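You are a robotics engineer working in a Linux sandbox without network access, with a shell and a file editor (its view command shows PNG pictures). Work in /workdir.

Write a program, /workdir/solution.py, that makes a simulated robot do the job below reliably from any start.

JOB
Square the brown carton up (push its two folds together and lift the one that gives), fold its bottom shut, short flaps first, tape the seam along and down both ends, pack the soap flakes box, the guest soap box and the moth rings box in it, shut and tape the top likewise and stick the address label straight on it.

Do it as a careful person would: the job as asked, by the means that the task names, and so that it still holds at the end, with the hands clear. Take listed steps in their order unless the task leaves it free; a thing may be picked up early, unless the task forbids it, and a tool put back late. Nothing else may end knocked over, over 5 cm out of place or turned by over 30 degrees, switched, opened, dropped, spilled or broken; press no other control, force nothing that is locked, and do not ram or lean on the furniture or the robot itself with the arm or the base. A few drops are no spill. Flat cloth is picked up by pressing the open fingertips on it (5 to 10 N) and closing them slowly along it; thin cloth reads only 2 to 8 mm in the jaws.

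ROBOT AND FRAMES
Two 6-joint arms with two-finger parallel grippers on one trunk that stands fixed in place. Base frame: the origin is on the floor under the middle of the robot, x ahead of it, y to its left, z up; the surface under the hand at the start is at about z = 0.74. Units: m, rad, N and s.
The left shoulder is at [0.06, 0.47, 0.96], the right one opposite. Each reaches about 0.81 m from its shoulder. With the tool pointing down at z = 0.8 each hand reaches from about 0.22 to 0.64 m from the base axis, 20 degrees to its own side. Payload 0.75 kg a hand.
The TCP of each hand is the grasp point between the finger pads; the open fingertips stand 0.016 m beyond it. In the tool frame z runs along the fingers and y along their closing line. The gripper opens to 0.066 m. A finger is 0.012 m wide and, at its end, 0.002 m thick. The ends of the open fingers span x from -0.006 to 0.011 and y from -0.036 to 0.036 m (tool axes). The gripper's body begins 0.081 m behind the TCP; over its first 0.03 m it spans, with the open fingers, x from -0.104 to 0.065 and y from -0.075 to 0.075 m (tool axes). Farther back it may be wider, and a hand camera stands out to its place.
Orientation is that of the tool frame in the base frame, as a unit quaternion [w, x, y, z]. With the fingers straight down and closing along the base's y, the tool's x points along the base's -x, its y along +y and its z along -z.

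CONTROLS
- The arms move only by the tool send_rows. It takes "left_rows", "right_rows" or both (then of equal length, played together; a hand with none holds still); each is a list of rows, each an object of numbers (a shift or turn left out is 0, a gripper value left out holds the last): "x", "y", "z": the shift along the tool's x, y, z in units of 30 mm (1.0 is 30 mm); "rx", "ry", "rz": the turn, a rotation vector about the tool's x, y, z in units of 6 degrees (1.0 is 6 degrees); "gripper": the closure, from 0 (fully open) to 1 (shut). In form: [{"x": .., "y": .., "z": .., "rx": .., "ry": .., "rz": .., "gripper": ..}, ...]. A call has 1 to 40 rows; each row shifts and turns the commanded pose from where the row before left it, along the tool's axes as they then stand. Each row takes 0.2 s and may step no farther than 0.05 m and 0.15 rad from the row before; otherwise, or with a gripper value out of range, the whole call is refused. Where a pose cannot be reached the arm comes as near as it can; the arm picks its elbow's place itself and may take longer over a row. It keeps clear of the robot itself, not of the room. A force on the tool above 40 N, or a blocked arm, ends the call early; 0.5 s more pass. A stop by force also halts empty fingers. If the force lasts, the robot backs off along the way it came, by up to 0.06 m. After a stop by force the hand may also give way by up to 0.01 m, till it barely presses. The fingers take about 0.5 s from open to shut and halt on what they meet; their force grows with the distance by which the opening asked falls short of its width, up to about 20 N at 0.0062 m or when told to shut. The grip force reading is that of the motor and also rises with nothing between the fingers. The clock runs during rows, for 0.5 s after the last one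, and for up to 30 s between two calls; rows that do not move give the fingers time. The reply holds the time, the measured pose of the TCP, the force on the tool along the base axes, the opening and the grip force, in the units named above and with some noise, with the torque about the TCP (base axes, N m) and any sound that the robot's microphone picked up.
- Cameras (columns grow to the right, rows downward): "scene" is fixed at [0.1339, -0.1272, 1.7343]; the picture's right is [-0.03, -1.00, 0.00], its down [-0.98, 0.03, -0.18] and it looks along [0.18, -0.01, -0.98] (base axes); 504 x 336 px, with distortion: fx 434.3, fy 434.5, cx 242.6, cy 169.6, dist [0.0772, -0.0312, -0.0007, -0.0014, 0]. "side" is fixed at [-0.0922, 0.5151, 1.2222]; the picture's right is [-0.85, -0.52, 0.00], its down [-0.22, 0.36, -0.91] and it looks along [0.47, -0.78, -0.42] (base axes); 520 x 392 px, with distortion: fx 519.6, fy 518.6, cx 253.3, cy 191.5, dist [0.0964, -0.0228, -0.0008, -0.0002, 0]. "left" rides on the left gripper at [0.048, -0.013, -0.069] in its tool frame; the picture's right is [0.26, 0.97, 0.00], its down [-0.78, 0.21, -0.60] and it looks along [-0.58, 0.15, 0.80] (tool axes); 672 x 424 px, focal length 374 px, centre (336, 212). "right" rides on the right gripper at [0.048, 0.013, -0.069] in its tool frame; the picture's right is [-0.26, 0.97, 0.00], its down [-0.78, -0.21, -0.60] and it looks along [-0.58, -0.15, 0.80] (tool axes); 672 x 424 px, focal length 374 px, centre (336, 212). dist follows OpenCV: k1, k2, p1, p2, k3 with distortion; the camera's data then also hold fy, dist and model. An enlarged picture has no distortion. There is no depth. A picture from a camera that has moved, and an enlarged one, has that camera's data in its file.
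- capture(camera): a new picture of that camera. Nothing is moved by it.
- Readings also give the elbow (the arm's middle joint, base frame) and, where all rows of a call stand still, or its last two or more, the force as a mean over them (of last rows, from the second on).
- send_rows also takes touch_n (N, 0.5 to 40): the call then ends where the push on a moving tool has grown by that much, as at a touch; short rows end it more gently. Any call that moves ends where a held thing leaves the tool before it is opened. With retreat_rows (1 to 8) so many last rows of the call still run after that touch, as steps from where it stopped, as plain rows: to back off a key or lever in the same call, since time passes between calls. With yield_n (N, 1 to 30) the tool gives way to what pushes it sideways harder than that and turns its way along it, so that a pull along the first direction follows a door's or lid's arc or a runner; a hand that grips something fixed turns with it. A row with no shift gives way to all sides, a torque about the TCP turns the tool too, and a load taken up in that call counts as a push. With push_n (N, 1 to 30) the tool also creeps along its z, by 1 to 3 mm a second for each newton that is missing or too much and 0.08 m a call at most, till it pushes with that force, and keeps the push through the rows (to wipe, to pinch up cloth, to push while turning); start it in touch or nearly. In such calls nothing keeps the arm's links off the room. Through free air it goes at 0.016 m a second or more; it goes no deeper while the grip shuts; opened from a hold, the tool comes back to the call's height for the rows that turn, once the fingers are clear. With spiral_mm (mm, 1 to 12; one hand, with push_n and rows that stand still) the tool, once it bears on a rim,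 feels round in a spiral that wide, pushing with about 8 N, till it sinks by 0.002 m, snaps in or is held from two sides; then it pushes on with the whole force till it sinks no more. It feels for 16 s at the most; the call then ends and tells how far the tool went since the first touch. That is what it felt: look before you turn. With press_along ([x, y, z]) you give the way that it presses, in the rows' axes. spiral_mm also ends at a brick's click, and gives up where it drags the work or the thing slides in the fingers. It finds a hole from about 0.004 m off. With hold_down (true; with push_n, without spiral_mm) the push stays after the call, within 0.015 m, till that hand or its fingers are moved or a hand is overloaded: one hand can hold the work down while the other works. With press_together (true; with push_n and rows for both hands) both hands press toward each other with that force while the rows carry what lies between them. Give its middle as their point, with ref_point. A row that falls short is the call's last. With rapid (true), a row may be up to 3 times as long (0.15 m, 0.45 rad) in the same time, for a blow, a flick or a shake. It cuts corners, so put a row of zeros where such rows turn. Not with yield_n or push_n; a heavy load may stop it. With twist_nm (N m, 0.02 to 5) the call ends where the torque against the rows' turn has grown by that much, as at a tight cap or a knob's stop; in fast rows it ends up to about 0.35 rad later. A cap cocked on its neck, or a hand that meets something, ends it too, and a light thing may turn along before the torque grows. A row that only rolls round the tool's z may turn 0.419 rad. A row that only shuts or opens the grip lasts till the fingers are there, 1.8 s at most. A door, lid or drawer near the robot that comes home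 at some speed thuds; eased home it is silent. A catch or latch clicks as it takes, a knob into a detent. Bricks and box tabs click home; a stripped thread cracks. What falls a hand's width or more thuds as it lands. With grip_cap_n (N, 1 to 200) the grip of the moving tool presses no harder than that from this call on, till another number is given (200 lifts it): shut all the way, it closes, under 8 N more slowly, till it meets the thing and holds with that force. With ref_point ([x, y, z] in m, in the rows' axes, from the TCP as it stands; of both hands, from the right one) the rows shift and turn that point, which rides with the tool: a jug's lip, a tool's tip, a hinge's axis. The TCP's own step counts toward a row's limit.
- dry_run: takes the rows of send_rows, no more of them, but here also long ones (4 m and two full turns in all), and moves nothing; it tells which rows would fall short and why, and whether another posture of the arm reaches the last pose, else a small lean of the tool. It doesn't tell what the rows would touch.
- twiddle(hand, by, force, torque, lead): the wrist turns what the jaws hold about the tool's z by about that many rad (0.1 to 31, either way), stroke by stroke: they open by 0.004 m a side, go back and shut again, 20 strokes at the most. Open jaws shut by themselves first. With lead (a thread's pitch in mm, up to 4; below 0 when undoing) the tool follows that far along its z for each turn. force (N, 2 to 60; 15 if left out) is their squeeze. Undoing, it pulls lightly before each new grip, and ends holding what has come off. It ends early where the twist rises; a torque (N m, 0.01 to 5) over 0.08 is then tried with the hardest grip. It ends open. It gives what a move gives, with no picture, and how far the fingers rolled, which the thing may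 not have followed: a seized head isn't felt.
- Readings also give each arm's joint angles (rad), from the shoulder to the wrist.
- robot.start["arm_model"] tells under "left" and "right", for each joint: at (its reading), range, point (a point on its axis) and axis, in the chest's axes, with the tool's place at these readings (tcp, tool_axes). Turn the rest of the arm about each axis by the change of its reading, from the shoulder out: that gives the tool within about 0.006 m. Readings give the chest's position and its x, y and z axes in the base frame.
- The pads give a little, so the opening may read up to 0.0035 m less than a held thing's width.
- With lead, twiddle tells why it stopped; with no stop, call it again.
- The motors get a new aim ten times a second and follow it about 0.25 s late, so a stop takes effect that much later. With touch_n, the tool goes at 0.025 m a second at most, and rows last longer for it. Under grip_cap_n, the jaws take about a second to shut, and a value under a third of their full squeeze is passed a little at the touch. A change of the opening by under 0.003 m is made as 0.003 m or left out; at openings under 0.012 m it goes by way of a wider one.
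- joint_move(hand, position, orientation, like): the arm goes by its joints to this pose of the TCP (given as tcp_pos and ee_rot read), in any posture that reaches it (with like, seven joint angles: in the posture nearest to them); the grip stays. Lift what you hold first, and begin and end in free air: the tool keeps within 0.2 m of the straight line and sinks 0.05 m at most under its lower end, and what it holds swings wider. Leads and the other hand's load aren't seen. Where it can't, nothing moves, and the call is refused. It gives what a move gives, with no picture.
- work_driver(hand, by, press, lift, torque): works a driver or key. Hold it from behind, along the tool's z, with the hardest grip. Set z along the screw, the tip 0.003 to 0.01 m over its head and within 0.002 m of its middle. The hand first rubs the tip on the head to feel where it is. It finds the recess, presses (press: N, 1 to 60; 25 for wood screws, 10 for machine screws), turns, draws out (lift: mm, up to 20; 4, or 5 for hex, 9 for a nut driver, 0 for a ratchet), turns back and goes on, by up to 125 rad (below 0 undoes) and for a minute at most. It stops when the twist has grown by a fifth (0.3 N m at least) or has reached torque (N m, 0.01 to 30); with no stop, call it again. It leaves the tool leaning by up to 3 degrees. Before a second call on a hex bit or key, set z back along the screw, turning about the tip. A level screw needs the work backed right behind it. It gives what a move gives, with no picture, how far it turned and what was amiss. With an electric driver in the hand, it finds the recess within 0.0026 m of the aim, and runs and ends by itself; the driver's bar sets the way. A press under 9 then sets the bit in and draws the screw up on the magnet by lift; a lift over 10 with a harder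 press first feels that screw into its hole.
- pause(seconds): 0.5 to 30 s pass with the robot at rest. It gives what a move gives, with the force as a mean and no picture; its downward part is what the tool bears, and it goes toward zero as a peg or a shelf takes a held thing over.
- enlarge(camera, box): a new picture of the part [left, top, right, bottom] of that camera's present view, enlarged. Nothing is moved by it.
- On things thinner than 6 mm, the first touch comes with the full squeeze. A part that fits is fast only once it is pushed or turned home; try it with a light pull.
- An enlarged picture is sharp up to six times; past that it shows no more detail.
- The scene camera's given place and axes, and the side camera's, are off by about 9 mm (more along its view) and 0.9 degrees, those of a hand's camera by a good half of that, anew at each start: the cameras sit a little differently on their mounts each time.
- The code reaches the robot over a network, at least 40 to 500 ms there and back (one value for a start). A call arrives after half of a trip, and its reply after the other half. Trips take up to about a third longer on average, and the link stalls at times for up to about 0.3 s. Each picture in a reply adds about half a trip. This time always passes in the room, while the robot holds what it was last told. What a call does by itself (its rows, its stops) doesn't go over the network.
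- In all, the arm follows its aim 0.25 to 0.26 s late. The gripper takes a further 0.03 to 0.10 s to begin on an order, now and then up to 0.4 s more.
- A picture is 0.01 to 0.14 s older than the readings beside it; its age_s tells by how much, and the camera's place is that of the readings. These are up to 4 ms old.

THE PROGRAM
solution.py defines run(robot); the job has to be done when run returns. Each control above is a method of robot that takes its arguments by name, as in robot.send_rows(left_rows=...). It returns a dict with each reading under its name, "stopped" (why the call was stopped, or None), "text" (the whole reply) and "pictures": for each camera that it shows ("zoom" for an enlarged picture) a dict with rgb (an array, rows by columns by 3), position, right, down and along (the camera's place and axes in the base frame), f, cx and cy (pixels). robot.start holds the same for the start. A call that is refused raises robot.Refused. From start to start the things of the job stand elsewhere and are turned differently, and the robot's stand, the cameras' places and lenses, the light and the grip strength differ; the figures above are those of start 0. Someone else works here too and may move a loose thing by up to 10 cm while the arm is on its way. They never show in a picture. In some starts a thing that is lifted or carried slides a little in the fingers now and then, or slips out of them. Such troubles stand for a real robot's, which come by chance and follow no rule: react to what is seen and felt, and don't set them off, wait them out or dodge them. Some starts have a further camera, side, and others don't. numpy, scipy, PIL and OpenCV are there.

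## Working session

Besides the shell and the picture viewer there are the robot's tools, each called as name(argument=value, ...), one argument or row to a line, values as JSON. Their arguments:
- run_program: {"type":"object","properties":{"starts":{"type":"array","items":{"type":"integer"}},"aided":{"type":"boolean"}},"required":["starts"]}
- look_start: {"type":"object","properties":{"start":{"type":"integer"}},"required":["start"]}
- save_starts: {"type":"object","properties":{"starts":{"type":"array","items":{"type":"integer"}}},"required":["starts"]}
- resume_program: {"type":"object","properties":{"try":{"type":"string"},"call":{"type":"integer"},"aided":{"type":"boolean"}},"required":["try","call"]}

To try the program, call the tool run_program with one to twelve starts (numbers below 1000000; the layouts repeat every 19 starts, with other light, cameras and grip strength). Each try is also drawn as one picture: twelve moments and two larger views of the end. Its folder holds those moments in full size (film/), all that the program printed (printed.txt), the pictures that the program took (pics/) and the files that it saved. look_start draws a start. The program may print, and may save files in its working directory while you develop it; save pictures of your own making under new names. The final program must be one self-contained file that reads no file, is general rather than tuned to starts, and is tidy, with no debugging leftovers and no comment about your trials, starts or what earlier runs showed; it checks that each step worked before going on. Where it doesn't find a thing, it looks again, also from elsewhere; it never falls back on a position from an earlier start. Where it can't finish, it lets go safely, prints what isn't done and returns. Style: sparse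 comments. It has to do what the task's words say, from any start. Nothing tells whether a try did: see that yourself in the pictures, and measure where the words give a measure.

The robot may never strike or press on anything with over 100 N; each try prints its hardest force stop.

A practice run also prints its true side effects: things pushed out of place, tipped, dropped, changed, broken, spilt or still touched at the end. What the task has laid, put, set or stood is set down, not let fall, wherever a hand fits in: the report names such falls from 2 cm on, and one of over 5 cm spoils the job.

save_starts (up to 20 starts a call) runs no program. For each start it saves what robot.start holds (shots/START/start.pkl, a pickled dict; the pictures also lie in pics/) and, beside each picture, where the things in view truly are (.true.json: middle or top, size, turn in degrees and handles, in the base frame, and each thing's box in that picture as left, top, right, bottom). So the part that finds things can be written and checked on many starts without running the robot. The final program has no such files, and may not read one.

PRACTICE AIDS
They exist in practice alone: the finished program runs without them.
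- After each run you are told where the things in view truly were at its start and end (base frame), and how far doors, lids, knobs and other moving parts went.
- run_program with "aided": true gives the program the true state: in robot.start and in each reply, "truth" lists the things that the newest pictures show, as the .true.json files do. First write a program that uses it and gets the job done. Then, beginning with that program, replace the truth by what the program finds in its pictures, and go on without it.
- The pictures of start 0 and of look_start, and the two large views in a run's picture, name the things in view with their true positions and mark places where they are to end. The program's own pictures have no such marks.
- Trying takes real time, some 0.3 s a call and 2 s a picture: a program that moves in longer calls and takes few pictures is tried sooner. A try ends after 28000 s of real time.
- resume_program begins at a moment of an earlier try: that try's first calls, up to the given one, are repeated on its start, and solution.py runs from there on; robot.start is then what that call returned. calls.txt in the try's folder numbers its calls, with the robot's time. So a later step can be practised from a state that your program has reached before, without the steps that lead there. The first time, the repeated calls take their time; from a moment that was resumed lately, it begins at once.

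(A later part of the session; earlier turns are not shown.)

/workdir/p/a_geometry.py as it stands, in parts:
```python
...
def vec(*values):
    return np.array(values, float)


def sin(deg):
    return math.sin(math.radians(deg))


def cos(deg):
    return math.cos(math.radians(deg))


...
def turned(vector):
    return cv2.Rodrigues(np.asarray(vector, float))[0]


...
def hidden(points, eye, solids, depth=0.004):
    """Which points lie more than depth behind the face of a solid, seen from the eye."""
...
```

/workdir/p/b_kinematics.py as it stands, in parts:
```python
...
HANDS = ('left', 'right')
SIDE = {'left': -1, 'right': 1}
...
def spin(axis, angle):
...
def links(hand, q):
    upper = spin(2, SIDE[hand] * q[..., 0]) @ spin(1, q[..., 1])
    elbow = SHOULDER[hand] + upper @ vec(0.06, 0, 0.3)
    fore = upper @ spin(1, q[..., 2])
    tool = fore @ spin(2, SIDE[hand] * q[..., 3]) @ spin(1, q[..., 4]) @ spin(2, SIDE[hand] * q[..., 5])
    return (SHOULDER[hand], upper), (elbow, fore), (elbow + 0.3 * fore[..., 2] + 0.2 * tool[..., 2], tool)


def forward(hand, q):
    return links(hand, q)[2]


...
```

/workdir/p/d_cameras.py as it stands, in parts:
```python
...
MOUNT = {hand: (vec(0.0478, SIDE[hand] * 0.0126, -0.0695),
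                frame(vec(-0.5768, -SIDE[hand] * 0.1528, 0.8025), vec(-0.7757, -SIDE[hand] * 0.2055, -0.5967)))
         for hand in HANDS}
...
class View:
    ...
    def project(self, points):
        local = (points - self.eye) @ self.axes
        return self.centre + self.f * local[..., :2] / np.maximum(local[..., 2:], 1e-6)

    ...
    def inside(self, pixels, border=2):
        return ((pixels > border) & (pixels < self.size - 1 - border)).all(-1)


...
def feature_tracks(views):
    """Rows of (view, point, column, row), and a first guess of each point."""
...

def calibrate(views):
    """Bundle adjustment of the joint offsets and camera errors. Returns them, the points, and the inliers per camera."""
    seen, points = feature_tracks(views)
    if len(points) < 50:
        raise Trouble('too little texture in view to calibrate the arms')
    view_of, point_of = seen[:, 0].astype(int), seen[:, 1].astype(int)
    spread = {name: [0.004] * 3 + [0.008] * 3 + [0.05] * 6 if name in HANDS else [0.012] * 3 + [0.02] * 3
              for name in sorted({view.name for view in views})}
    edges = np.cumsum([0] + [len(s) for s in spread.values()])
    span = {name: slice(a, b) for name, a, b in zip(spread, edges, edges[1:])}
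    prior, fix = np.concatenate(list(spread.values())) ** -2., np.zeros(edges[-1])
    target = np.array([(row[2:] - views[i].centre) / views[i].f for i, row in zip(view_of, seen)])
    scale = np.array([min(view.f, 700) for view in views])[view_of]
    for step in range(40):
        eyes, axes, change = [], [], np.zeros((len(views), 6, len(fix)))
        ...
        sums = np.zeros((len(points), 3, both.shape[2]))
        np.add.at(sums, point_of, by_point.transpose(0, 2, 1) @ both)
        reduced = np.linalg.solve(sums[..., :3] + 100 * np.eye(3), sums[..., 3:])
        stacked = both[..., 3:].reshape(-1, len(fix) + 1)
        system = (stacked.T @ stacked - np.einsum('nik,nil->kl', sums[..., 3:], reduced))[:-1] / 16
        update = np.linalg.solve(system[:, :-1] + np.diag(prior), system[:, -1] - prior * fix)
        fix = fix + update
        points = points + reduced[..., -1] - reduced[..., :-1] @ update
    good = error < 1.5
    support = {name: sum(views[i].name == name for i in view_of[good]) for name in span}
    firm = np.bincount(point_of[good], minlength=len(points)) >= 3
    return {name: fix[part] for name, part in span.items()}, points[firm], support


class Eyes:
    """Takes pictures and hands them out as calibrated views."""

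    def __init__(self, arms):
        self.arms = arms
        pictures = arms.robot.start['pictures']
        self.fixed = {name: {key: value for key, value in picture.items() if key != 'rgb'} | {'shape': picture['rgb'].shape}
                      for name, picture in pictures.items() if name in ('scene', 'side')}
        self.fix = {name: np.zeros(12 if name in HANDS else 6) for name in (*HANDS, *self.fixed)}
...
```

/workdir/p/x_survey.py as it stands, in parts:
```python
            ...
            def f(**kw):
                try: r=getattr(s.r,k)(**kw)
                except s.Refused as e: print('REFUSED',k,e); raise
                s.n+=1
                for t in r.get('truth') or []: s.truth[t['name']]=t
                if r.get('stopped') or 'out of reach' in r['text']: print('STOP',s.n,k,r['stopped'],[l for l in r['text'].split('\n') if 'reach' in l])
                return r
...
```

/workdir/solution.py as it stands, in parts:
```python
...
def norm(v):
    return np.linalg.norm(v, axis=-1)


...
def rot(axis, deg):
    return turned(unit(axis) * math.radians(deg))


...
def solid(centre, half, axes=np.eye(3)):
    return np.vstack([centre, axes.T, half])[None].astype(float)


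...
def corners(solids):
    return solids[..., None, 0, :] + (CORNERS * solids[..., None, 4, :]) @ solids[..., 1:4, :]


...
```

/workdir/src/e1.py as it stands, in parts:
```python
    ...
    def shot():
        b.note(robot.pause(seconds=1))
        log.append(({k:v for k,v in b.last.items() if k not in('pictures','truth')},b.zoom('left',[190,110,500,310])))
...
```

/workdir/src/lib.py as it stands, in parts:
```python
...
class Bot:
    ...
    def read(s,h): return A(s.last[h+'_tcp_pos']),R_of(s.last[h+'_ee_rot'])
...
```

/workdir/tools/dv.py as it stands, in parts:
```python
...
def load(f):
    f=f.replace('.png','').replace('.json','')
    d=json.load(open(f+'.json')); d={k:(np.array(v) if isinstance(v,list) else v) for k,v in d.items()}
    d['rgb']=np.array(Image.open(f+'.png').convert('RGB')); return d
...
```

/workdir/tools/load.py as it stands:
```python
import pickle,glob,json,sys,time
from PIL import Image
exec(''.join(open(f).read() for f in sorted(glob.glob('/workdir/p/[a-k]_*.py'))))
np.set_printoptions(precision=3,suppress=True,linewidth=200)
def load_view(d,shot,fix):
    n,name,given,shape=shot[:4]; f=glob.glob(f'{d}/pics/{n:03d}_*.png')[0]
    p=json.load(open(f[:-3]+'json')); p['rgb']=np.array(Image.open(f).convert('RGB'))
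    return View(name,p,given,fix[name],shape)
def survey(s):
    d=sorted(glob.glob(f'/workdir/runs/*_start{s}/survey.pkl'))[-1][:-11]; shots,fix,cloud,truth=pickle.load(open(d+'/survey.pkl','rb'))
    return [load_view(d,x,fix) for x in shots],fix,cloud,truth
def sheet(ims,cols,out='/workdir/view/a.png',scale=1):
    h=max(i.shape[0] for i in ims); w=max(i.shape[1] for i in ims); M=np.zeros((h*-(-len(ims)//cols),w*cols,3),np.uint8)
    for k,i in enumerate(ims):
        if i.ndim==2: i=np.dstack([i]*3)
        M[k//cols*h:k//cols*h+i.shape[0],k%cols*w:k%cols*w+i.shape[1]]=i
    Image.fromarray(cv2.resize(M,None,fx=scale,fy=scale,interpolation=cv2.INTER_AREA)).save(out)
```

```bash
cd /workdir && cat src/e10.py src/e11.py src/e12.py src/e13.py | cut -c1-420;  echo ------; sed -n '/^def run/,$p' runs/070_start6/solution.py | cut -c1-420
```

```text
def flip(b,c0,c1,ex,deg,off,tilt,corners,look_):
    ey=np.cross(Z,ex)
    def pose(h,t,gap,up=0):
        M=rot(ex,deg*t); out=SG[h]*ex; n=M@Z; c=c0+(c1-c0)*t
        c[2]=0.74-min((M@(y*ey+z*Z))[2] for y,z in corners)+up
        R=frame_x(-out*cos(tilt(t))-n*sin(tilt(t)),rot(ex,-18)@n)
        return at(c+M@off+out*(0.108+gap),R,[0.0035,0,0.016])
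    T=np.linspace(0,1,1+abs(deg)//6)
    for h in SH:
        b.goto(h,pose(h,0,0.05,0.15),*[pose(h,t,0,0.015) for t in T])
    b.move(**{h:pose(h,0,0.025) for h in SH},grips={h:0 for h in SH},step=0.025)
    b.move(**{h:pose(h,0,-0.007) for h in SH},step=0.005); b.rep('left'); b.rep('right'); look_('grip')
    b.move(**{h:pose(h,0,-0.007,0.02) for h in SH},step=0.008)
    b.play({h:[pose(h,t,-0.007,0.02) for t in T[1:len(T)//2]] for h in SH}); look_('half')
    b.play({h:[pose(h,t,-0.007,0.02) for t in T[len(T)//2:]] for h in SH}); b.rep('left'); b.rep('right'); look_('turned')
    b.move(**{h:pose(h,1,-0.007,0) for h in SH},step=0.004); look_('down')
    b.move(**{h:pose(h,1,0.025) for h in SH},step=0.008); b.move(**{h:pose(h,1,0.05,0.15) for h in SH}); look_('free')
def put_gun(b,G,yaw):
    Q=rot(Z,yaw); u=Q[:,0]; R=frame_x(-Z,-u); p=G+Q@[-0.088,-0.0175,0.008]; sw=b.mem['gun'][0]
    def arc(a,up=0): return p+u*(0.241*(1-cos(a))+0.03*sin(a))+Z*(0.241*sin(a)-0.03*(1-cos(a))+up),rot(Q[:,1],-min(15,a/3))@R
    a0=75+sw; print(a0)
    b.move(right=arc(a0,0.05)); gun(b,'above'); b.move(right=arc(a0,0.01),step=0.02); b.move(right=arc(a0),step=0.004); b.rep('right')
    for a1 in(50,25,0):
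        b.play({'right':[arc(a,-0.002) for a in np.linspace(a0,a1,6)[1:]]}); a0=a1; b.rep('right'); b.zat('side',G,0.2); print(b.truth.get('red tape gun'))
    b.grip('right',0); b.by('right',0.1*Z); b.zat('side',G,0.2); print(b.truth.get('red tape gun')); del b.mem['gun']
def run(robot):
    b=Bot(robot,CAL); lin=lambda a,c,n: np.linspace(a,c,n+1)[1:]; ip=np.interp
    O,Q=A([0.316,-0.1145,0.912]),rot(Z,-92); ex,ey=Q[:,0],Q[:,1]; P=lambda x,y,z: O+Q@[x,y,z]; WALLS[:]=O,Q
    b.jmove(left=(A([0.3,0.2,1.05]),DOWN)); b.jmove(right=(A([0.4,-0.45,1.12]),DOWN))
    put_gun(b,A([0.376,-0.464,0.769]),2); b.mark('put')
    O=A([0.316,-0.124,0.912]); WALLS[:]=[]
    flip(b,O,A([0.33,-0.11,0]),ex,-180,-0.012*Z,lambda t:7-14*t,[(y,z) for y in(-0.078,0.078) for z in(-0.124,0.048)],lambda t: st(b,t,('side',),O-0.06*Z,0.2))
    b.cap('scene'); b.mark('upright')
def carry(b,c0,c1,ex0,ex1):
    def pose(h,c,ex,gap,up=0):
        out=SG[h]*ex; R=frame_x(-out*cos(7)-Z*sin(7),rot(ex,-18)@-Z)
        return at([c[0],c[1],0.802+up]+out*(0.108+gap),R,[0.0035,0,0.016])
    b.move(**{h:pose(h,c0,ex0,0.025) for h in SH},step=0.025); b.move(**{h:pose(h,c0,ex0,-0.005) for h in SH},step=0.005)
    b.move(**{h:pose(h,c0,ex0,-0.005,0.015) for h in SH},step=0.008); b.move(**{h:pose(h,c1,ex1,-0.005,0.015) for h in SH},step=0.02)
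    b.move(**{h:pose(h,c1,ex1,-0.005) for h in SH},step=0.004); b.move(**{h:pose(h,c1,ex1,0.025) for h in SH},step=0.008); b.move(**{h:pose(h,c1,ex1,0.05,0.15) for h in SH})
def upright_frame(b,guess):
    T=b.truth
    if 'fake' in str(type(b.r.r)).lower(): return A([*guess,0.838]),rot(Z,-90)
    t=T['brown carton']; Q=rot(Z,t['yaw']); O=A(t['centre'])-Q@[0,0.0765,0]-0.003*Q[:,0]*(-1); O[2]=0.838
    print('frame',O,t['yaw']); return O,Q
def flap(O,Q,u,a,r,off,t=0):
    half,dz=(0.1065,-0.0035) if abs(u@Q[:,0])>0.5 else (0.0765,0)
    return O+t+u*(half-r*sin(a)+off*cos(a))+Z*(dz+r*cos(a)+off*sin(a))
def spread(b,O,Q,look_):
    ex,ey=Q[:,0],Q[:,1]; lin=lambda a,c,n: np.linspace(a,c,n+1)[1:]
    for U,lean,amax in(({'left':-ex,'right':ex},20,58),({'left':-ey,'right':ey},35,58)):
        def f(h,a,up=0):
            out=SG[h]*ex; R=frame_x(-Z*cos(lean)-out*sin(lean),-out)
            return tip(flap(O,Q,U[h],a,0.058,-0.005)+up*Z,R)
        for h in SH: b.goto(h,shift(f(h,15,0.08),SG[h]*ex*0.05),f(h,15),f(h,-amax))
        b.move(**{h:f(h,15,0.035) for h in SH},grips={h:1 for h in SH}); b.move(**{h:f(h,15) for h in SH},step=0.012); look_('in')
        b.play({h:[f(h,a) for a in lin(15,-amax,12)] for h in SH}); b.rep('left'); b.rep('right'); look_('out')
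        b.play({h:[f(h,a) for a in lin(-amax,-10,4)] for h in SH}); b.move(**{h:shift(f(h,-10,0.06),SG[h]*ex*0.04) for h in SH}); look_('free')
def pack(b,name,O,Q,x,y,th):
    t=b.truth[name]; c=A(t['centre']); H=t['size'][2]; a=(t['yaw']+180)%180-180; w=t['size'][0]
    T=rot(Z,180)@rot(X,th)@frame(-Z,X); G=lambda c,Qb,up=0: tip(c+Z*(H/2-0.016+up),Qb@T)
    Qb=rot(Z,a); b.move(left=G(c,Qb,0.2)); b.move(left=G(c,Qb,0.04),grips={'left':0}); b.move(left=G(c,Qb),step=0.02); b.grip('left',1,grip_cap_n=12); b.rep('left','held')
    d=O+Q@[x,y,0]; d[2]=0.748+H/2
    b.move(left=G(c,Qb,0.19)); b.move(left=G(d,Q,0.18)); b.move(left=G(d,Q,0.01),step=0.015); b.move(left=G(d,Q),step=0.004); b.rep('left','down'); b.zat('side',O,0.15)
    b.grip('left',1-(w+0.008)/0.066); b.move(left=G(d,Q,0.03),step=0.01); b.move(left=G(d,Q,0.17),step=0.025); b.move(left=shift(G(d,Q,0.19),0.2*Y)); st(b,name,('scene',),O,0.15); print(b.truth[name]['centre'],b.truth[name]['yaw'],d)
def run(robot):
    b=Bot(robot,CAL); look_=lambda t: st(b,t,('side',),A([0.32,0.02,0.86]),0.16)
    if STAGE=='upright':
        carry(b,A([0.339,-0.107]),A([0.31,0.02]),rot(Z,-92)[:,0],-Y); b.cap('scene'); O,Q=upright_frame(b,[0.32,0.02]); WALLS[:]=O,Q
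        spread(b,O,Q,look_); b.mark('spread')
    b.jmove(right=(A([0.3,-0.33,1.05]),DOWN)); b.move(left=shift(b.goal['left'],0.1*Y+0.05*Z)); b.goto('left',(A([0.3,0.3,1.05]),DOWN))
    for n,x,y,th in(('guest soap box',0.021,0.027,-22),('soap flakes box',-0.04,0,-10),('moth rings box',0.035,-0.043,8)):
        b.cap('scene'); O,Q=upright_frame(b,[0.32,0.02]); WALLS[:]=[]; pack(b,n,O,Q,x,y,th)
    b.mark('packed')
def close_top(b,O,Q,look_):
    WALLS[:]=O,Q; ex,ey=Q[:,0],Q[:,1]; ip=np.interp; lin=lambda a,c,n: np.linspace(a,c,n+1)[1:]
    def F(u,a,r,off,t):
        half,dz=(0.1065,-0.0035) if abs(u@ex)>0.5 else (0.0765,0); d=0.0017+off
        return O+t+u*(half-r*sin(a)+d*cos(a))+Z*(dz+r*cos(a)+d*sin(a))
    def straddle(u,lean,t,s,tilt=0):
        R=frame((-Z*cos(lean)-u*sin(lean))*cos(tilt)+ex*sin(tilt),s*(u*cos(lean)-Z*sin(lean)))
        return lambda a,off=0: at(F(u,a,0.066*cos(lean)-0.0055,off,t),R,[0.0035,-s*0.034,0.016])
    Ls=pick(b,'left',[(f,[f(-26,0.03),f(90)]) for f in(straddle(-ex,48,0.032*ey,s) for s in(1,-1)) if f(90)[1][:,0]@ey>0])
    def Ra(a,off=0,dx=0,lean=12): lean=max(lean,8-a); return at(F(ex,a,0.055,off,0.032*ey-dx*ex),frame(-Z*cos(lean)-ex*sin(lean),-ex),[0.0035,-0.033,0.016])
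    b.goto('left',up(Ls(-26,0.025),0.07),Ls(-26),Ls(90)); b.goto('right',up(Ra(-26,0.018),0.07),Ra(-26),Ra(90),Ra(90,0,0.02,0))
    b.grip('right',0); b.move(left=Ls(-26,0.018),right=Ra(-26,0.015),grips={'left':0,'right':0},step=0.025); look_('at')
    As=lin(-38,40,10); b.play({'left':[Ls(a) for a in As],'right':[Ra(a) for a in As]}); look_('half')
    b.play({'left':[Ls(a) for a in lin(40,97,8)],'right':[Ra(a) for a in lin(40,92,8)]}); look_('rb'); b.rep('left'); b.rep('right')
    b.move(right=Ra(92,0,0.0185),step=0.005); b.move(right=Ra(98,0,0.022,0),step=0.005,turn=0.05); look_('span'); b.rep('right')
    b.move(left=shift(b.goal['left'],-0.03*ex+0.02*Z),step=0.01); b.rep('right'); look_('spanned')
    def pinch(s):
        def f(a,lead=0,back=0):
            c=a+lead; R=frame(ex*cos(15)-(Z*cos(c)+ey*sin(c))*sin(15),s*(ey*cos(c)-Z*sin(c))); return tip(F(-ey,a,0.056,-0.0017,-(0.083+back)*ex),R)
        return f
    Ln=pick(b,'left',[(f,[f(-23,0,0.06),f(-23),f(40),f(72,14)]) for f in map(pinch,(1,-1))])
    b.move(left=shift(b.goal['left'],-0.05*ex+0.1*Z)); b.goto('left',up(Ln(-23,0,0.07),0.06),Ln(-23),Ln(40),Ln(72,14)); b.move(left=Ln(-23,0,0.06)); b.move(left=Ln(-23),step=0.02,grips={'left':0.2})
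    b.grip('left',1,grip_cap_n=200); look_('pinched'); b.rep('left')
    for As in(lin(-23,12,7),lin(12,48,8),lin(48,72,5)):
        b.play({'left':[Ln(a,min(a+23,14)) for a in As]}); look_(f'l{As[-1]}'); b.rep('left')
    b.play({'left':[Ln(a) for a in lin(72,42,4)]}); b.grip('left',0.6); b.move(left=Ln(42,0,0.06),step=0.02); look_('let go')
    b.mark('one')
    Lt=pick(b,'left',[(f,[f(35,0.03),f(90)]) for f in(straddle(-ey,22,-0.05*ex,s,22) for s in(1,-1)) if f(90)[1][:,0]@ex>0])
    def push(x): R=frame_x(unit(-Z*0.77-ex*0.61-ey*0.18),x); return lambda a,off=0: tip(F(ey,a,0.057,off+0.003,-0.04*ex),R)
    b.by('left',-0.05*ey+0.05*Z); b.goto('left',shift(Lt(35,0.04),-0.14*ex+0.03*Z),Lt(35,0.04),Lt(90)); b.move(left=Lt(25,0.03),grips={'left':0}); b.move(left=Lt(28,0.004),step=0.012)
    b.play({'left':[Lt(a) for a in lin(28,98,11)]}); look_('straddle2'); b.rep('left'); O=O-0.004*ey
    b.by('right',0.02*Z,step=0.01); b.move(right=Ra(90,0.1,-0.05,30),grips={'right':1}); look_('out')
    Rf=pick(b,'right',[(f,[shift(f(-23,0.03),0.1*ex+0.05*Z),f(-23),f(90)]) for f in map(push,(Z,-Z))])
    b.goto('right',shift(Rf(-23,0.03),0.12*ex+0.08*Z),Rf(-23),Rf(90)); b.move(right=shift(Rf(-23,0.025),0.05*Z)); b.move(right=Rf(-23,0.018),step=0.02)
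    for As in(lin(-38,20,9),lin(20,96,12)):
        b.play({'right':[Rf(a) for a in As]}); look_(f'far{As[-1]}'); b.rep('right')
    b.move(left=Lt(50,0.03),right=up(Rf(65),0.06),step=0.012); look_('closed')
def run(robot):
    b=Bot(robot,CAL); look_=lambda t: st(b,t,('side',),A([0.32,0.02,0.86]),0.16)
    close_top(b,A([0.3157,0.0223,0.838]),rot(Z,-88),look_); b.mark('closed')
def run(robot):
    b=Bot(robot,CAL); C=A([0.316,-0.124,0.914])
    def lab(t,c='side'):
        b.zat(c,C,0.11); b.rep('left',t); l=b.truth['address label']; print(l['centre'],l['yaw'],l['tilt'],l['foot_top_z'])
    b.jmove(right=(A([0.3,-0.55,1.1]),DOWN))
    b.by('left',-0.005*Z,step=0.003); lab('lower'); b.grip('left',0.9); lab('open')
    z=b.goal['left'][1][:,2].copy(); z[2]=0
    for k in range(3): b.by('left',-0.012*unit(z),step=0.004); lab('back')
    b.by('left',0.08*Z); lab('up','scene'); b.mark('laid')
    R=frame(-Z*cos(30)-Y*sin(30),X)
    b.goto('left',tip(C+0.08*Z,R)); b.grip('left',0.3)
    for y in(-0.03,0.0,0.04):
        b.move(left=tip(C+[0,y,0.015],R)); b.move(left=tip(C+[0,y,-0.008],R),step=0.004); lab('press'); b.move(left=tip(C+[0,y,0.02],R),step=0.01)
    b.by('left',0.1*Z+0.1*Y); lab('done'); lab('done','scene')
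------
def run(robot):
    b=Bot(robot,CAL); L=A([0.513,0.165,0.815]); v=rot(Z,4)@X; w=np.cross(Z,v)
    def lab(t,c='side',r=0.11):
        p,R=b.pose('left'); b.zat(c,p+R[:,2]*0.04,r); b.cap('left'); b.rep('left',t); print(b.truth['address label'])
    def G(P,v,pitch,back=0,yaw=-25,s=1):
        z=rot(Z,yaw)@(v*cos(pitch)-Z*sin(pitch)); R=frame(z,s*Z); return tip(P-back*z,R)
    P=L-0.042*v+0.005*w
    s=pick(b,'left',[(s,[G(P,v,12,0.05,s=s),G(P,v,12,s=s),G(A([0.316,-0.08,0.93]),-Y,28,s=s)]) for s in(1,-1)]); print(s)
    b.by('left',0.1*Z-0.04*X); b.goto('left',up(G(P,v,12,0.06,s=s),0.06),G(P,v,12,s=s),G(A([0.316,-0.08,0.93]),-Y,28,s=s)); b.move(left=G(P,v,12,0.04,s=s),grips={'left':0.6}); b.move(left=G(P,v,12,s=s),step=0.01); lab('at')
    b.grip('left',1); lab('pinched'); b.move(left=up(G(P,v,12,0.03,s=s),0.03),step=0.008); lab('pulled'); b.move(left=up(G(P,v,12,0.05,s=s),0.17)); lab('lifted'); b.mark('held')
    P=A([0.316,-0.124+0.042,0.914])
    b.move(left=up(G(P,-Y,28,s=s),0.09)); lab('over')
    for z in(0.045,0.025,0.008):
        b.move(left=up(G(P,-Y,28,s=s),z),step=0.006); lab(str(z))
    b.mark('low')
```

```bash
cd /workdir && python - <<'E'
s=open('tools/load.py').read()
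s=s.replace("""def load_view(d,shot,fix):
    n,name,given,shape=shot[:4]; f=glob.glob(f'{d}/pics/{n:03d}_*.png')[0]
""","""def pic_files(d): return sorted((f for f in glob.glob(f'{d}/pics/*.png') if not f.split('/')[-1].startswith('000_')),key=lambda f:int(f.split('/')[-1].split('_')[0]))
def load_view(f,shot,fix):
    n,name,given,shape=shot[:4]
""").replace("[load_view(d,x,fix) for x in shots]","[load_view(f,x,fix) for f,x in zip(pic_files(d),shots)]")
open('tools/load.py','w').write(s)
E
cat > /tmp/m.py <<'E'
exec(open('/workdir/tools/load.py').read())
def rect(views,res=0.004,z=0.74):
    xs=np.arange(0.9,0.05,-res); ys=np.arange(0.9,-0.9,-res); G=np.stack(np.meshgrid(xs,ys,indexing='ij')+(np.full((len(xs),len(ys)),z),),-1) if 0 else np.dstack([*np.meshgrid(xs,ys,indexing='ij'),np.full((len(xs),len(ys)),z)])
    out=np.zeros(G.shape,np.uint8)
    for v in views:
        uv=v.project(G).astype(np.float32); m=v.inside(uv); im=cv2.remap(v.rgb,uv[...,0],uv[...,1],cv2.INTER_LINEAR); out[m]=im[m]
    return out
ims=[]
for s in range(12):
    V,fix,cloud,truth=survey(s); im=rect(V[-4:])
    for p in cloud:
        if p[2]>0.83: cv2.circle(im,(int((0.9-p[1])/0.004),int((0.9-p[0])/0.004)),0,(255,0,255))
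    cv2.putText(im,str(s),(5,20),0,0.6,(255,255,255),2); ims.append(im)
sheet(ims,3)
E
python /tmp/m.py 2>&1 | tail -3
```

```text
(no output)
```

View /workdir/view/a.png

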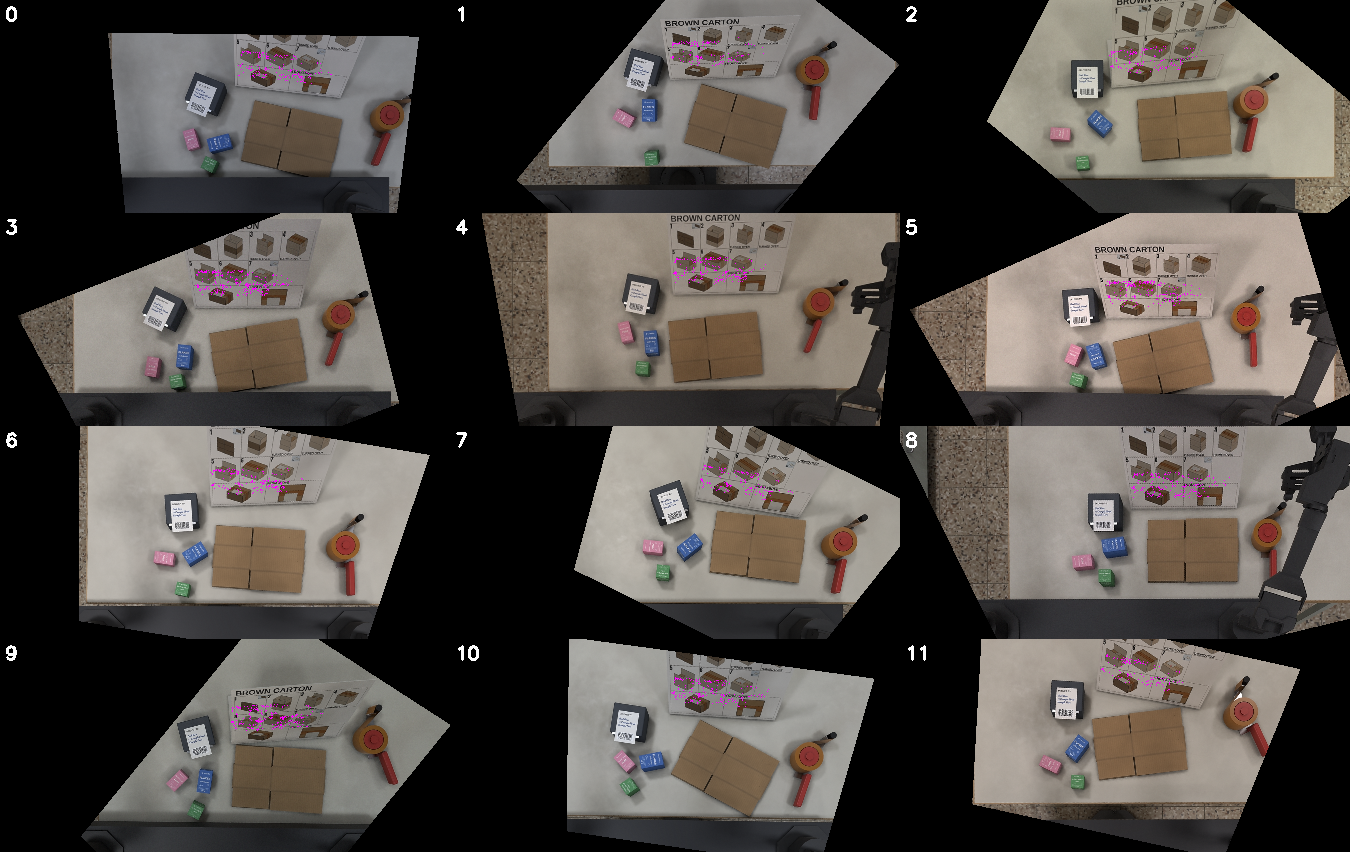

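```bash
cd /workdir && cat > /tmp/m2.py <<'E'
exec(open('/workdir/tools/load.py').read())
ims=[]
for s in range(12):
    V,fix,cloud,T=survey(s); out=[]
    for n in('address label','soap flakes box','guest soap box','moth rings box'):
        if n not in T: out.append('-'); continue
        t=T[n]; top=t['centre'][2]+t['size'][2]/2; m=(norm(cloud[:,:2]-t['centre'][:2])<min(t['size'][:2])*0.55)&(abs(cloud[:,2]-top)<0.012)
        out.append(f"{m.sum():3d} {1000*(np.median(cloud[m,2])-top):5.1f}" if m.sum()>2 else '    -    ')
    print(s,out,len(cloud))
    if s in(0,9):
        pts=np.array([T[n]['centre'] for n in T if 'centre' in T[n]])
        for v in V[-4:]:
            im=v.rgb.copy()
            for n,t in T.items():
                if 'size' in t and len(t['size'])==3 and 'inside' not in n:
                    for c in v.project(corners(solid(t['centre'],np.array(t['size'])/2,rot(Z,t['yaw'])))[0]): cv2.circle(im,tuple(int(round(a)) for a in c),1,(0,255,0),-1)
            ims.append(im)
sheet([ims[i] for i in(0,2,4,6,1,3,5,7)][:8],4,scale=0.9)
E
python /tmp/m2.py 2>&1 | tail -14; for r in 044 045; do sed -n '/^def run/,$p' runs/${r}_start6/solution.py | cut -c1-330 | head -12; done
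```

```text
0 [' 59   3.6', ' 38   2.5', '  9   1.2', '    -    '] 518
1 [' 34  -0.6', ' 26  -0.0', '  5  -0.7', '  3   1.4'] 373
2 [' 46   1.5', ' 33  -0.1', '  5   3.0', '    -    '] 395
3 [' 48  -0.7', ' 28  -0.8', '    -    ', '    -    '] 603
4 [' 29   2.2', ' 15   1.7', '  4  -0.2', '    -    '] 494
5 [' 42   2.8', ' 12   1.4', '  7   2.7', '    -    '] 429
6 [' 31  -0.0', ' 23  -0.3', '    -    ', '    -    '] 487
7 [' 69   3.5', '103   1.9', ' 22   2.7', ' 11   1.7'] 637
8 [' 46   5.5', ' 71   4.4', ' 14   4.5', '    -    '] 594
9 [' 49   5.4', ' 19   2.8', '  8   2.5', '    -    '] 562
10 [' 63   2.4', ' 51   1.6', ' 24   1.2', ' 13   1.2'] 582
11 [' 10  -0.6', ' 32  -1.3', '    -    ', ' 12  -0.9'] 343
def run(robot):
    b=Bot(robot,CAL)
    O=A([0.363,0.004,0.74]); Q=rot(Z,-92); ex=Q[:,0]
    look_=lambda t,c=('side',): st(b,t,c,A([0.33,0,0.87]),0.17)
    if STAGE=='braced':
        turn(b,O,A([0.335,O[1],0]),ex,-90,0.022*Z,lambda t:0,(0.124,0.078),lambda t: t in('turned','free') and look_(t))
        b.move(**{h:(b.goal[h][0]+0.12*Z+0.02*SG[h]*ex,b.goal[h][1]) for h in SH}); b.mark('over')
    b.cap('scene'); O,Q=stand_frame(b) if 'fake' not in str(type(robot)).lower() else (A([0.335,0,0.912]),Q); print(O,Q[:,0])
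    close(b,O,Q,look_); b.mark('closed')
def run(robot):
    b=Bot(robot,CAL); Q=rot(Z,-90)
    look_=lambda t,c=('side',): st(b,t,c,A([0.33,0,0.9]),0.15)
    b.cap('scene'); O,Q=stand_frame(b) if 'fake' not in str(type(robot)).lower() else (A([0.335,0,0.912]),Q); print(O,Q[:,0])
    ex,ey=Q[:,0],Q[:,1]
    def short(s,a,r,off,y): return O+Q@[s*(0.1065-r*sin(a)+(0.0017+off)*cos(a)),y,-0.0035+r*cos(a)+(0.0017+off)*sin(a)]
    def long_(s,a,r,off,x): return O+Q@[x,s*(0.0765-r*sin(a)+(0.0017+off)*cos(a)),r*cos(a)+(0.0017+off)*sin(a)]
    up=lambda g,d: (g[0]+d*Z,g[1])
    def S(h,a,off=0):
        s=SG[h]; l=np.interp(a,[0,100],[45,28]); return tip(short(s,a,0.05,off+0.003,0),frame_x(-Z*cos(l)-s*ex*sin(l),Z))
    if STAGE=='over':
        for h in SH: b.goto(h,up(S(h,0,0.03),0.06),S(h,0),S(h,90))
```

View /workdir/view/a.png

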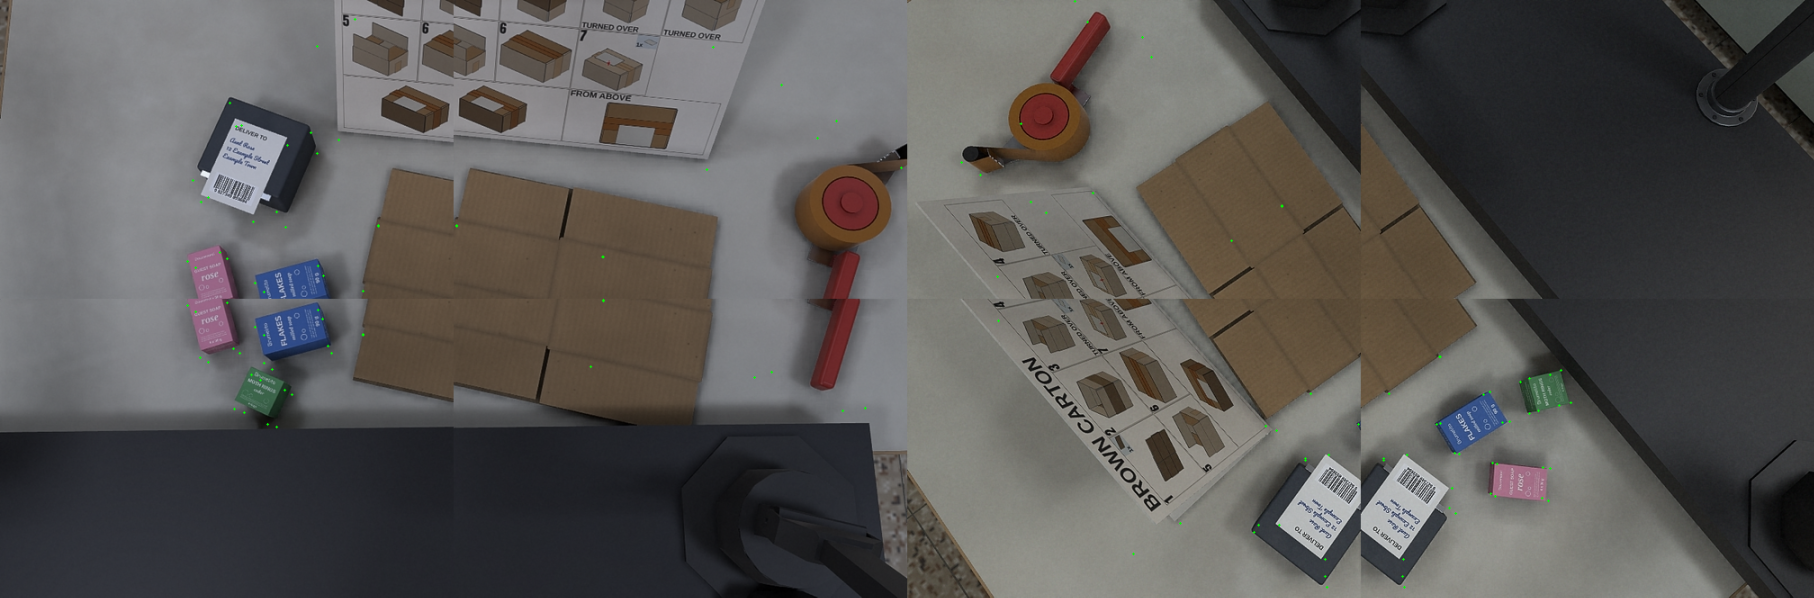

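```bash
mkdir -p /tmp/c && cd /workdir && cat > /tmp/cal2.py <<'E'
exec(open('/workdir/tools/load.py').read())
import os,inspect
src=open('/workdir/p/d_cameras.py').read(); src=src[src.index('def calibrate'):src.index('class Eyes')]
src=src.replace("seen, points = feature_tracks(views)","seen, points = TR[0], TR[1].copy()").replace("[0.05] * 6 if","[0.05] * 6 + EXTRA if").replace("good = error < 1.5","good = error < 1.5; STAT.update(error=error,view_of=view_of,cov=np.linalg.inv(system[:, :-1] + np.diag(prior)),span=span)")
STAT={}; exec(src)
def torque(q):
    a=q[1]+q[2]; return vec(0,0.06*math.cos(q[1])+0.3*math.sin(q[1]),0,0,0,0)
def make(mode):
    def cp(name,given,fix):
        if name in HANDS:
            q=given+fix[6:12]; e=fix[12:]; d=np.zeros(3)
            if 'flex' in mode:
                (S,U),(E,F),(P,T)=links(name,q); W=E+0.3*F[:,2]; M=[(0.8,(S+E)/2,1),(0.7,(E+W)/2,2),(0.8,W+0.09*T[:,2],4)]
                A5=(F@spin(2,SIDE[name]*q[3]))[:,1]
                for k,(j,o,ax) in enumerate(((1,S,U[:,1]),(2,E,U[:,1]),(4,W,A5))):
                    q=q.copy(); q[j]+=e[k]*sum(m*9.81*np.cross(c-o,-Z)@ax for m,c,i in M if i>=j)
                e=e[3:]
            if 'base' in mode: d=e[:3]; e=e[3:]
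            p,R=forward(name,q); p=p+d
            return p+R@(MOUNT[name][0]+fix[:3]),R@turned(fix[3:6])@MOUNT[name][1]
        return given[0]+fix[:3],turned(fix[3:6])@given[1]
    return cp
for s in map(int,sys.argv[1:]):
    V,fix,cloud,T=survey(s); V=V[:-4]; f=f'/tmp/c/{s}.pkl'
    if not os.path.exists(f):
        for v in V: v.eye,v.axes=make('')(v.name,v.given,np.zeros(12 if v.name in HANDS else 6))
        pickle.dump(feature_tracks(V),open(f,'wb'))
    TR=pickle.load(open(f,'rb'))
    for mode in('','flex','flex base'):
        EXTRA=[0.005,0.005,0.01]*('flex' in mode)+[0.004]*3*('base' in mode); camera_pose=make(mode); fix,cloud,sup=calibrate(V); out=[]
        for n in('address label','soap flakes box'):
            t=T[n]; top=t['centre'][2]+t['size'][2]/2; m=(norm(cloud[:,:2]-t['centre'][:2])<min(t['size'][:2])*0.55)&(abs(cloud[:,2]-top)<0.012); out.append(f"{1000*(np.median(cloud[m,2])-top):5.1f}")
        e=STAT['error']; print(s,f'{mode:10s}',*out,'med',round(np.median(e),3),'in',round((e<1).mean(),2),sup['left'],sup['right'],sup['scene'],(1000*fix['left'][[0,1,2,*range(12,12+len(EXTRA))]]).round(1),(1000*fix['right'][[0,1,2,*range(12,12+len(EXTRA))]]).round(1))
E
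(python /tmp/cal2.py 0 8 7 > /tmp/o1 2>&1 & python /tmp/cal2.py 9 1 5 > /tmp/o2 2>&1; wait); cat /tmp/o1 /tmp/o2 | tail -20
```

```text
  File "<string>", line 9, in load_view
  File "<string>", line 552, in __init__
  File "/tmp/cal2.py", line 16, in cp
    q=q.copy(); q[j]+=e[k]*sum(m*9.81*np.cross(c-o,-Z)@ax for m,c,i in M if i>=j)
                      ~^^^
IndexError: index 0 is out of bounds for axis 0 with size 0
9              5.4   2.8 med 0.381 in 0.8 903 1622 89 [-2.8 -0.  -5.3] [ 1.5 -2.2 -0.8]
9 flex         4.7   2.2 med 0.37 in 0.81 905 1639 87 [-2.5 -0.2 -5.4 -0.4 -0.8  1.1] [ 1.2 -2.4 -0.9  0.2 -1.5  0.2]
9 flex base    5.1   2.7 med 0.366 in 0.81 907 1638 94 [-2.4 -0.2 -5.5 -0.3 -0.7  0.9 -1.1 -0.3  0.4] [ 1.2 -2.4 -1.   0.3 -1.5  0.6  1.4  1.1 -0.2]
Traceback (most recent call last):
  File "/tmp/cal2.py", line 24, in <module>
    V,fix,cloud,T=survey(s); V=V[:-4]; f=f'/tmp/c/{s}.pkl'
                  ~~~~~~^^^
  File "<string>", line 12, in survey
  File "<string>", line 9, in load_view
  File "<string>", line 552, in __init__
  File "/tmp/cal2.py", line 16, in cp
    q=q.copy(); q[j]+=e[k]*sum(m*9.81*np.cross(c-o,-Z)@ax for m,c,i in M if i>=j)
                      ~^^^
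IndexError: index 0 is out of bounds for axis 0 with size 0
```

```bash
cd /workdir && sed -i 's/^    V,fix,cloud,T=survey(s); V=V\[:-4\]/    camera_pose=make(""); V,fix,cloud,T=survey(s); V=V[:-4]/' /tmp/cal2.py && (OMP_NUM_THREADS=1 python /tmp/cal2.py 0 8 7 > /tmp/o1 2>&1 & OMP_NUM_THREADS=1 python /tmp/cal2.py 9 1 5 > /tmp/o2 2>&1; wait); cat /tmp/o1 /tmp/o2 | tail -20
```

```text
0              3.6   2.5 med 0.323 in 0.8 625 1489 165 [-0.6 -0.2 -0.9] [0.3 4.7 4.4]
0 flex         4.1   2.6 med 0.316 in 0.81 629 1496 166 [-0.6 -0.2 -0.8  0.5  0.5 -0.1] [ 0.3  4.5  4.1 -0.3 -0.  -2.5]
0 flex base    4.1   2.4 med 0.31 in 0.81 635 1489 167 [-0.8 -0.2 -0.8  0.5  0.2 -0.4  0.3 -0.6  0.6] [ 0.4  4.5  4.1 -0.2  0.  -2.1 -1.1  0.2 -0.7]
8              5.5   4.4 med 0.404 in 0.79 1353 1310 124 [-0.7 -1.2  1.2] [-3.1 -1.7 -1.9]
8 flex         4.7   3.3 med 0.359 in 0.81 1370 1347 123 [-0.3 -1.8  1.3 -0.6 -0.9 -1.1] [-3.6 -1.8 -1.8  1.  -0.9 -0.9]
8 flex base    3.6   2.2 med 0.345 in 0.83 1381 1377 124 [-0.3 -1.9  1.2 -0.5 -0.8 -1.4  0.6  0.2 -2.8] [-3.6 -1.8 -1.4  0.6 -0.9 -1.7 -1.3 -0.9  2.4]
7              3.5   1.9 med 0.293 in 0.85 1426 1460 169 [-1.3  0.9 -2.2] [4.3 1.8 3.6]
7 flex         2.8   1.5 med 0.282 in 0.86 1434 1460 170 [-0.9  0.7 -2.3 -0.3  0.3  1. ] [ 4.2  1.9  3.7 -0.1  0.1  0.2]
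7 flex base    3.1   1.7 med 0.283 in 0.86 1433 1459 170 [-0.9  0.7 -2.3 -0.3  0.3  1.  -0.1 -0.2  0.3] [ 4.2  1.9  3.7 -0.1  0.   0.3 -0.6 -0.   0. ]
9              5.4   2.8 med 0.381 in 0.8 903 1622 89 [-2.8 -0.  -5.3] [ 1.5 -2.2 -0.8]
9 flex         4.7   2.2 med 0.37 in 0.81 905 1639 87 [-2.5 -0.2 -5.4 -0.4 -0.8  1.1] [ 1.2 -2.4 -0.9  0.2 -1.5  0.2]
9 flex base    5.1   2.7 med 0.366 in 0.81 907 1638 94 [-2.4 -0.2 -5.5 -0.3 -0.7  0.9 -1.1 -0.3  0.4] [ 1.2 -2.4 -1.   0.3 -1.5  0.6  1.4  1.1 -0.2]
1             -0.6  -0.0 med 0.366 in 0.77 952 734 103 [-1.2  3.3  6.2] [6.7 1.9 1.8]
1 flex        -2.5  -1.9 med 0.352 in 0.8 978 737 105 [-0.8  3.4  6.4 -1.  -1.7  1.6] [ 6.7  2.2  1.7  0.3 -0.1 -0.8]
1 flex base   -2.8  -2.4 med 0.353 in 0.81 1001 745 104 [-0.9  3.4  6.4 -0.7 -1.4  1.4  0.4 -0.6 -1.8] [ 6.5  2.5  1.7  0.4 -0.1 -0.6  0.2  1.   1.3]
5              2.8   1.4 med 0.329 in 0.8 927 879 132 [ 2.  -3.6 -2. ] [-5.8 -2.   3.7]
5 flex         2.6   1.4 med 0.32 in 0.8 933 890 133 [ 2.1 -3.7 -2.2 -0.2 -0.7  0.2] [-5.6 -1.6  4.2  0.   1.8 -2.2]
5 flex base    2.8   1.6 med 0.315 in 0.8 939 883 133 [ 2.2 -3.8 -2.4 -0.1 -0.7  0.2 -0.9 -0.1 -1.1] [-5.8 -1.5  4.3  0.1  1.7 -2.   0.9  0.6  1.3]
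```

```bash
cd /workdir && cat > /tmp/col.py <<'E'
exec(open('/workdir/tools/load.py').read())
import collections
R=collections.defaultdict(list)
def ch(rgb): l=np.log(rgb.astype(float)+4); return np.stack([l[...,0]-l[...,1],l[...,1]-l[...,2],l.mean(-1)],-1)
for s in range(12):
    V,fix,cloud,T=survey(s); W={}
    for n in fix:
        c=np.concatenate([ch(v.rgb[::6,::6]).reshape(-1,3) for v in V if v.name==n]); c=c[(np.abs(c[:,:2]).max(1)<0.22)&(c[:,2]>np.percentile(c[:,2],55))]; W[n]=np.median(c,0)
    def P(n,*l): t=T[n]; return np.array(t['centre'])+rot(Z,t['yaw'])@l
    pts={'carton':(P('brown carton',0.15,0.02,0.01),0.04),'blue':(P('soap flakes box',0,0,.03),.015),'pink':(P('guest soap box',0,0,.02),.012),'green':(P('moth rings box',0,0,.031),.012),'label':(P('address label',0.0,0,0),.025),'table':(P('brown carton',0.28,0,0),.008)}
    if 'red tape gun' in T: pts.update(red=(P('red tape gun',-.09,-.0175,.015),.004),roll=(P('red tape gun',.032,.054,.025),.004))
    for k,(p,r) in pts.items():
        g=p+np.random.uniform(-r,r,(200,3))*[1,1,0]
        for v in V:
            uv=v.project(g)
            if v.inside(uv).all() and not hidden(g,v.eye,v.robot_shape).any() and (v.eye-p)[2]>0.6*norm(v.eye-p): R[k,v.name in HANDS].append(np.median(ch(v.rgb[uv[:,1].astype(int),uv[:,0].astype(int)]),0)-W[v.name])
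    print(s,{k:w.round(2).tolist() for k,w in W.items()})
for k in sorted(R): a=np.array(R[k]); print(k,len(a),*np.percentile(a,[5,50,95],axis=0).T.round(2))
E
python /tmp/col.py 2>&1 | tail -30
```

```text
0 {'left': [0.01, -0.02, 4.91], 'right': [0.02, -0.02, 4.84], 'scene': [-0.01, -0.02, 4.9], 'side': [0.06, 0.0, 4.79]}
1 {'left': [0.02, 0.02, 4.81], 'right': [0.02, 0.03, 4.95], 'scene': [0.02, 0.01, 4.95], 'side': [-0.02, -0.01, 4.93]}
2 {'left': [0.0, 0.06, 5.01], 'right': [0.06, 0.08, 5.03], 'scene': [0.03, 0.11, 5.06], 'side': [0.05, 0.08, 4.85]}
3 {'left': [0.1, 0.07, 5.16], 'right': [0.06, 0.04, 5.06], 'scene': [0.03, 0.04, 4.97], 'side': [0.06, 0.05, 4.94]}
4 {'left': [0.08, 0.08, 5.04], 'right': [0.05, 0.07, 4.99], 'scene': [0.08, 0.1, 4.94], 'side': [0.04, 0.08, 4.93]}
5 {'left': [-0.01, -0.01, 4.94], 'right': [-0.02, -0.01, 4.97], 'scene': [0.09, 0.07, 5.15], 'side': [-0.01, 0.01, 4.95]}
6 {'left': [0.03, 0.02, 5.15], 'right': [-0.02, 0.0, 5.18], 'scene': [0.03, 0.04, 5.15], 'side': [-0.03, -0.01, 5.13]}
7 {'left': [0.03, 0.06, 5.0], 'right': [-0.01, 0.03, 5.06], 'scene': [0.02, 0.05, 5.12], 'side': [0.09, 0.1, 4.96]}
8 {'left': [0.02, 0.07, 5.03], 'right': [0.06, 0.06, 5.04], 'scene': [0.04, 0.04, 5.02], 'side': [0.07, 0.08, 5.0]}
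9 {'left': [0.03, 0.07, 4.84], 'right': [0.01, 0.06, 4.96], 'scene': [0.0, 0.05, 4.89], 'side': [0.03, 0.06, 4.87]}
10 {'left': [0.08, 0.08, 5.0], 'right': [-0.01, 0.01, 5.03], 'scene': [0.0, 0.03, 5.08], 'side': [0.05, 0.08, 4.98]}
11 {'left': [0.14, 0.1, 4.95], 'right': [0.1, 0.08, 5.02], 'scene': [0.05, 0.06, 5.08], 'side': [0.06, 0.06, 5.02]}
('blue', False) 29 [-0.39 -0.37 -0.28] [-0.53 -0.52 -0.45] [-0.49 -0.42 -0.34]
('blue', True) 97 [-0.42 -0.37 -0.3 ] [-0.55 -0.52 -0.46] [-0.62 -0.46 -0.32]
('carton', False) 18 [0.18 0.19 0.2 ] [0.23 0.24 0.25] [-0.54 -0.49 -0.45]
('carton', True) 54 [0.17 0.19 0.2 ] [0.23 0.25 0.26] [-0.57 -0.47 -0.39]
('green', False) 31 [-0.47 -0.45 -0.38] [0.26 0.29 0.31] [-0.46 -0.43 -0.33]
('green', True) 21 [-0.49 -0.45 -0.17] [0.13 0.31 0.33] [-1.12 -0.48 -0.38]
('label', False) 28 [-0.03 -0.02 -0.02] [-0.07 -0.06 -0.05] [0.26 0.31 0.35]
('label', True) 94 [-0.02 -0.02 -0.02] [-0.06 -0.05 -0.04] [0.2  0.32 0.4 ]
('pink', False) 30 [0.32 0.36 0.38] [-0.23 -0.22 -0.2 ] [-0.14 -0.02  0.05]
('pink', True) 48 [0.29 0.37 0.4 ] [-0.24 -0.22 -0.18] [-0.2  -0.04  0.06]
('red', False) 24 [0.75 0.94 0.99] [-0.04  0.01  0.04] [-0.86 -0.8  -0.45]
('red', True) 3 [0.83 0.86 0.96] [-0.01  0.    0.02] [-0.82 -0.72 -0.7 ]
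('roll', False) 26 [0.32 0.38 0.41] [0.33 0.63 0.76] [-0.72 -0.67 -0.41]
('roll', True) 21 [0.23 0.38 0.41] [0.2  0.65 0.81] [-1.   -0.68 -0.44]
('table', False) 33 [-0.01  0.    0.01] [-0.01  0.01  0.02] [-0.14 -0.02  0.04]
('table', True) 33 [-0.01 -0.    0.01] [-0.    0.01  0.02] [-0.19  0.02  0.12]
```

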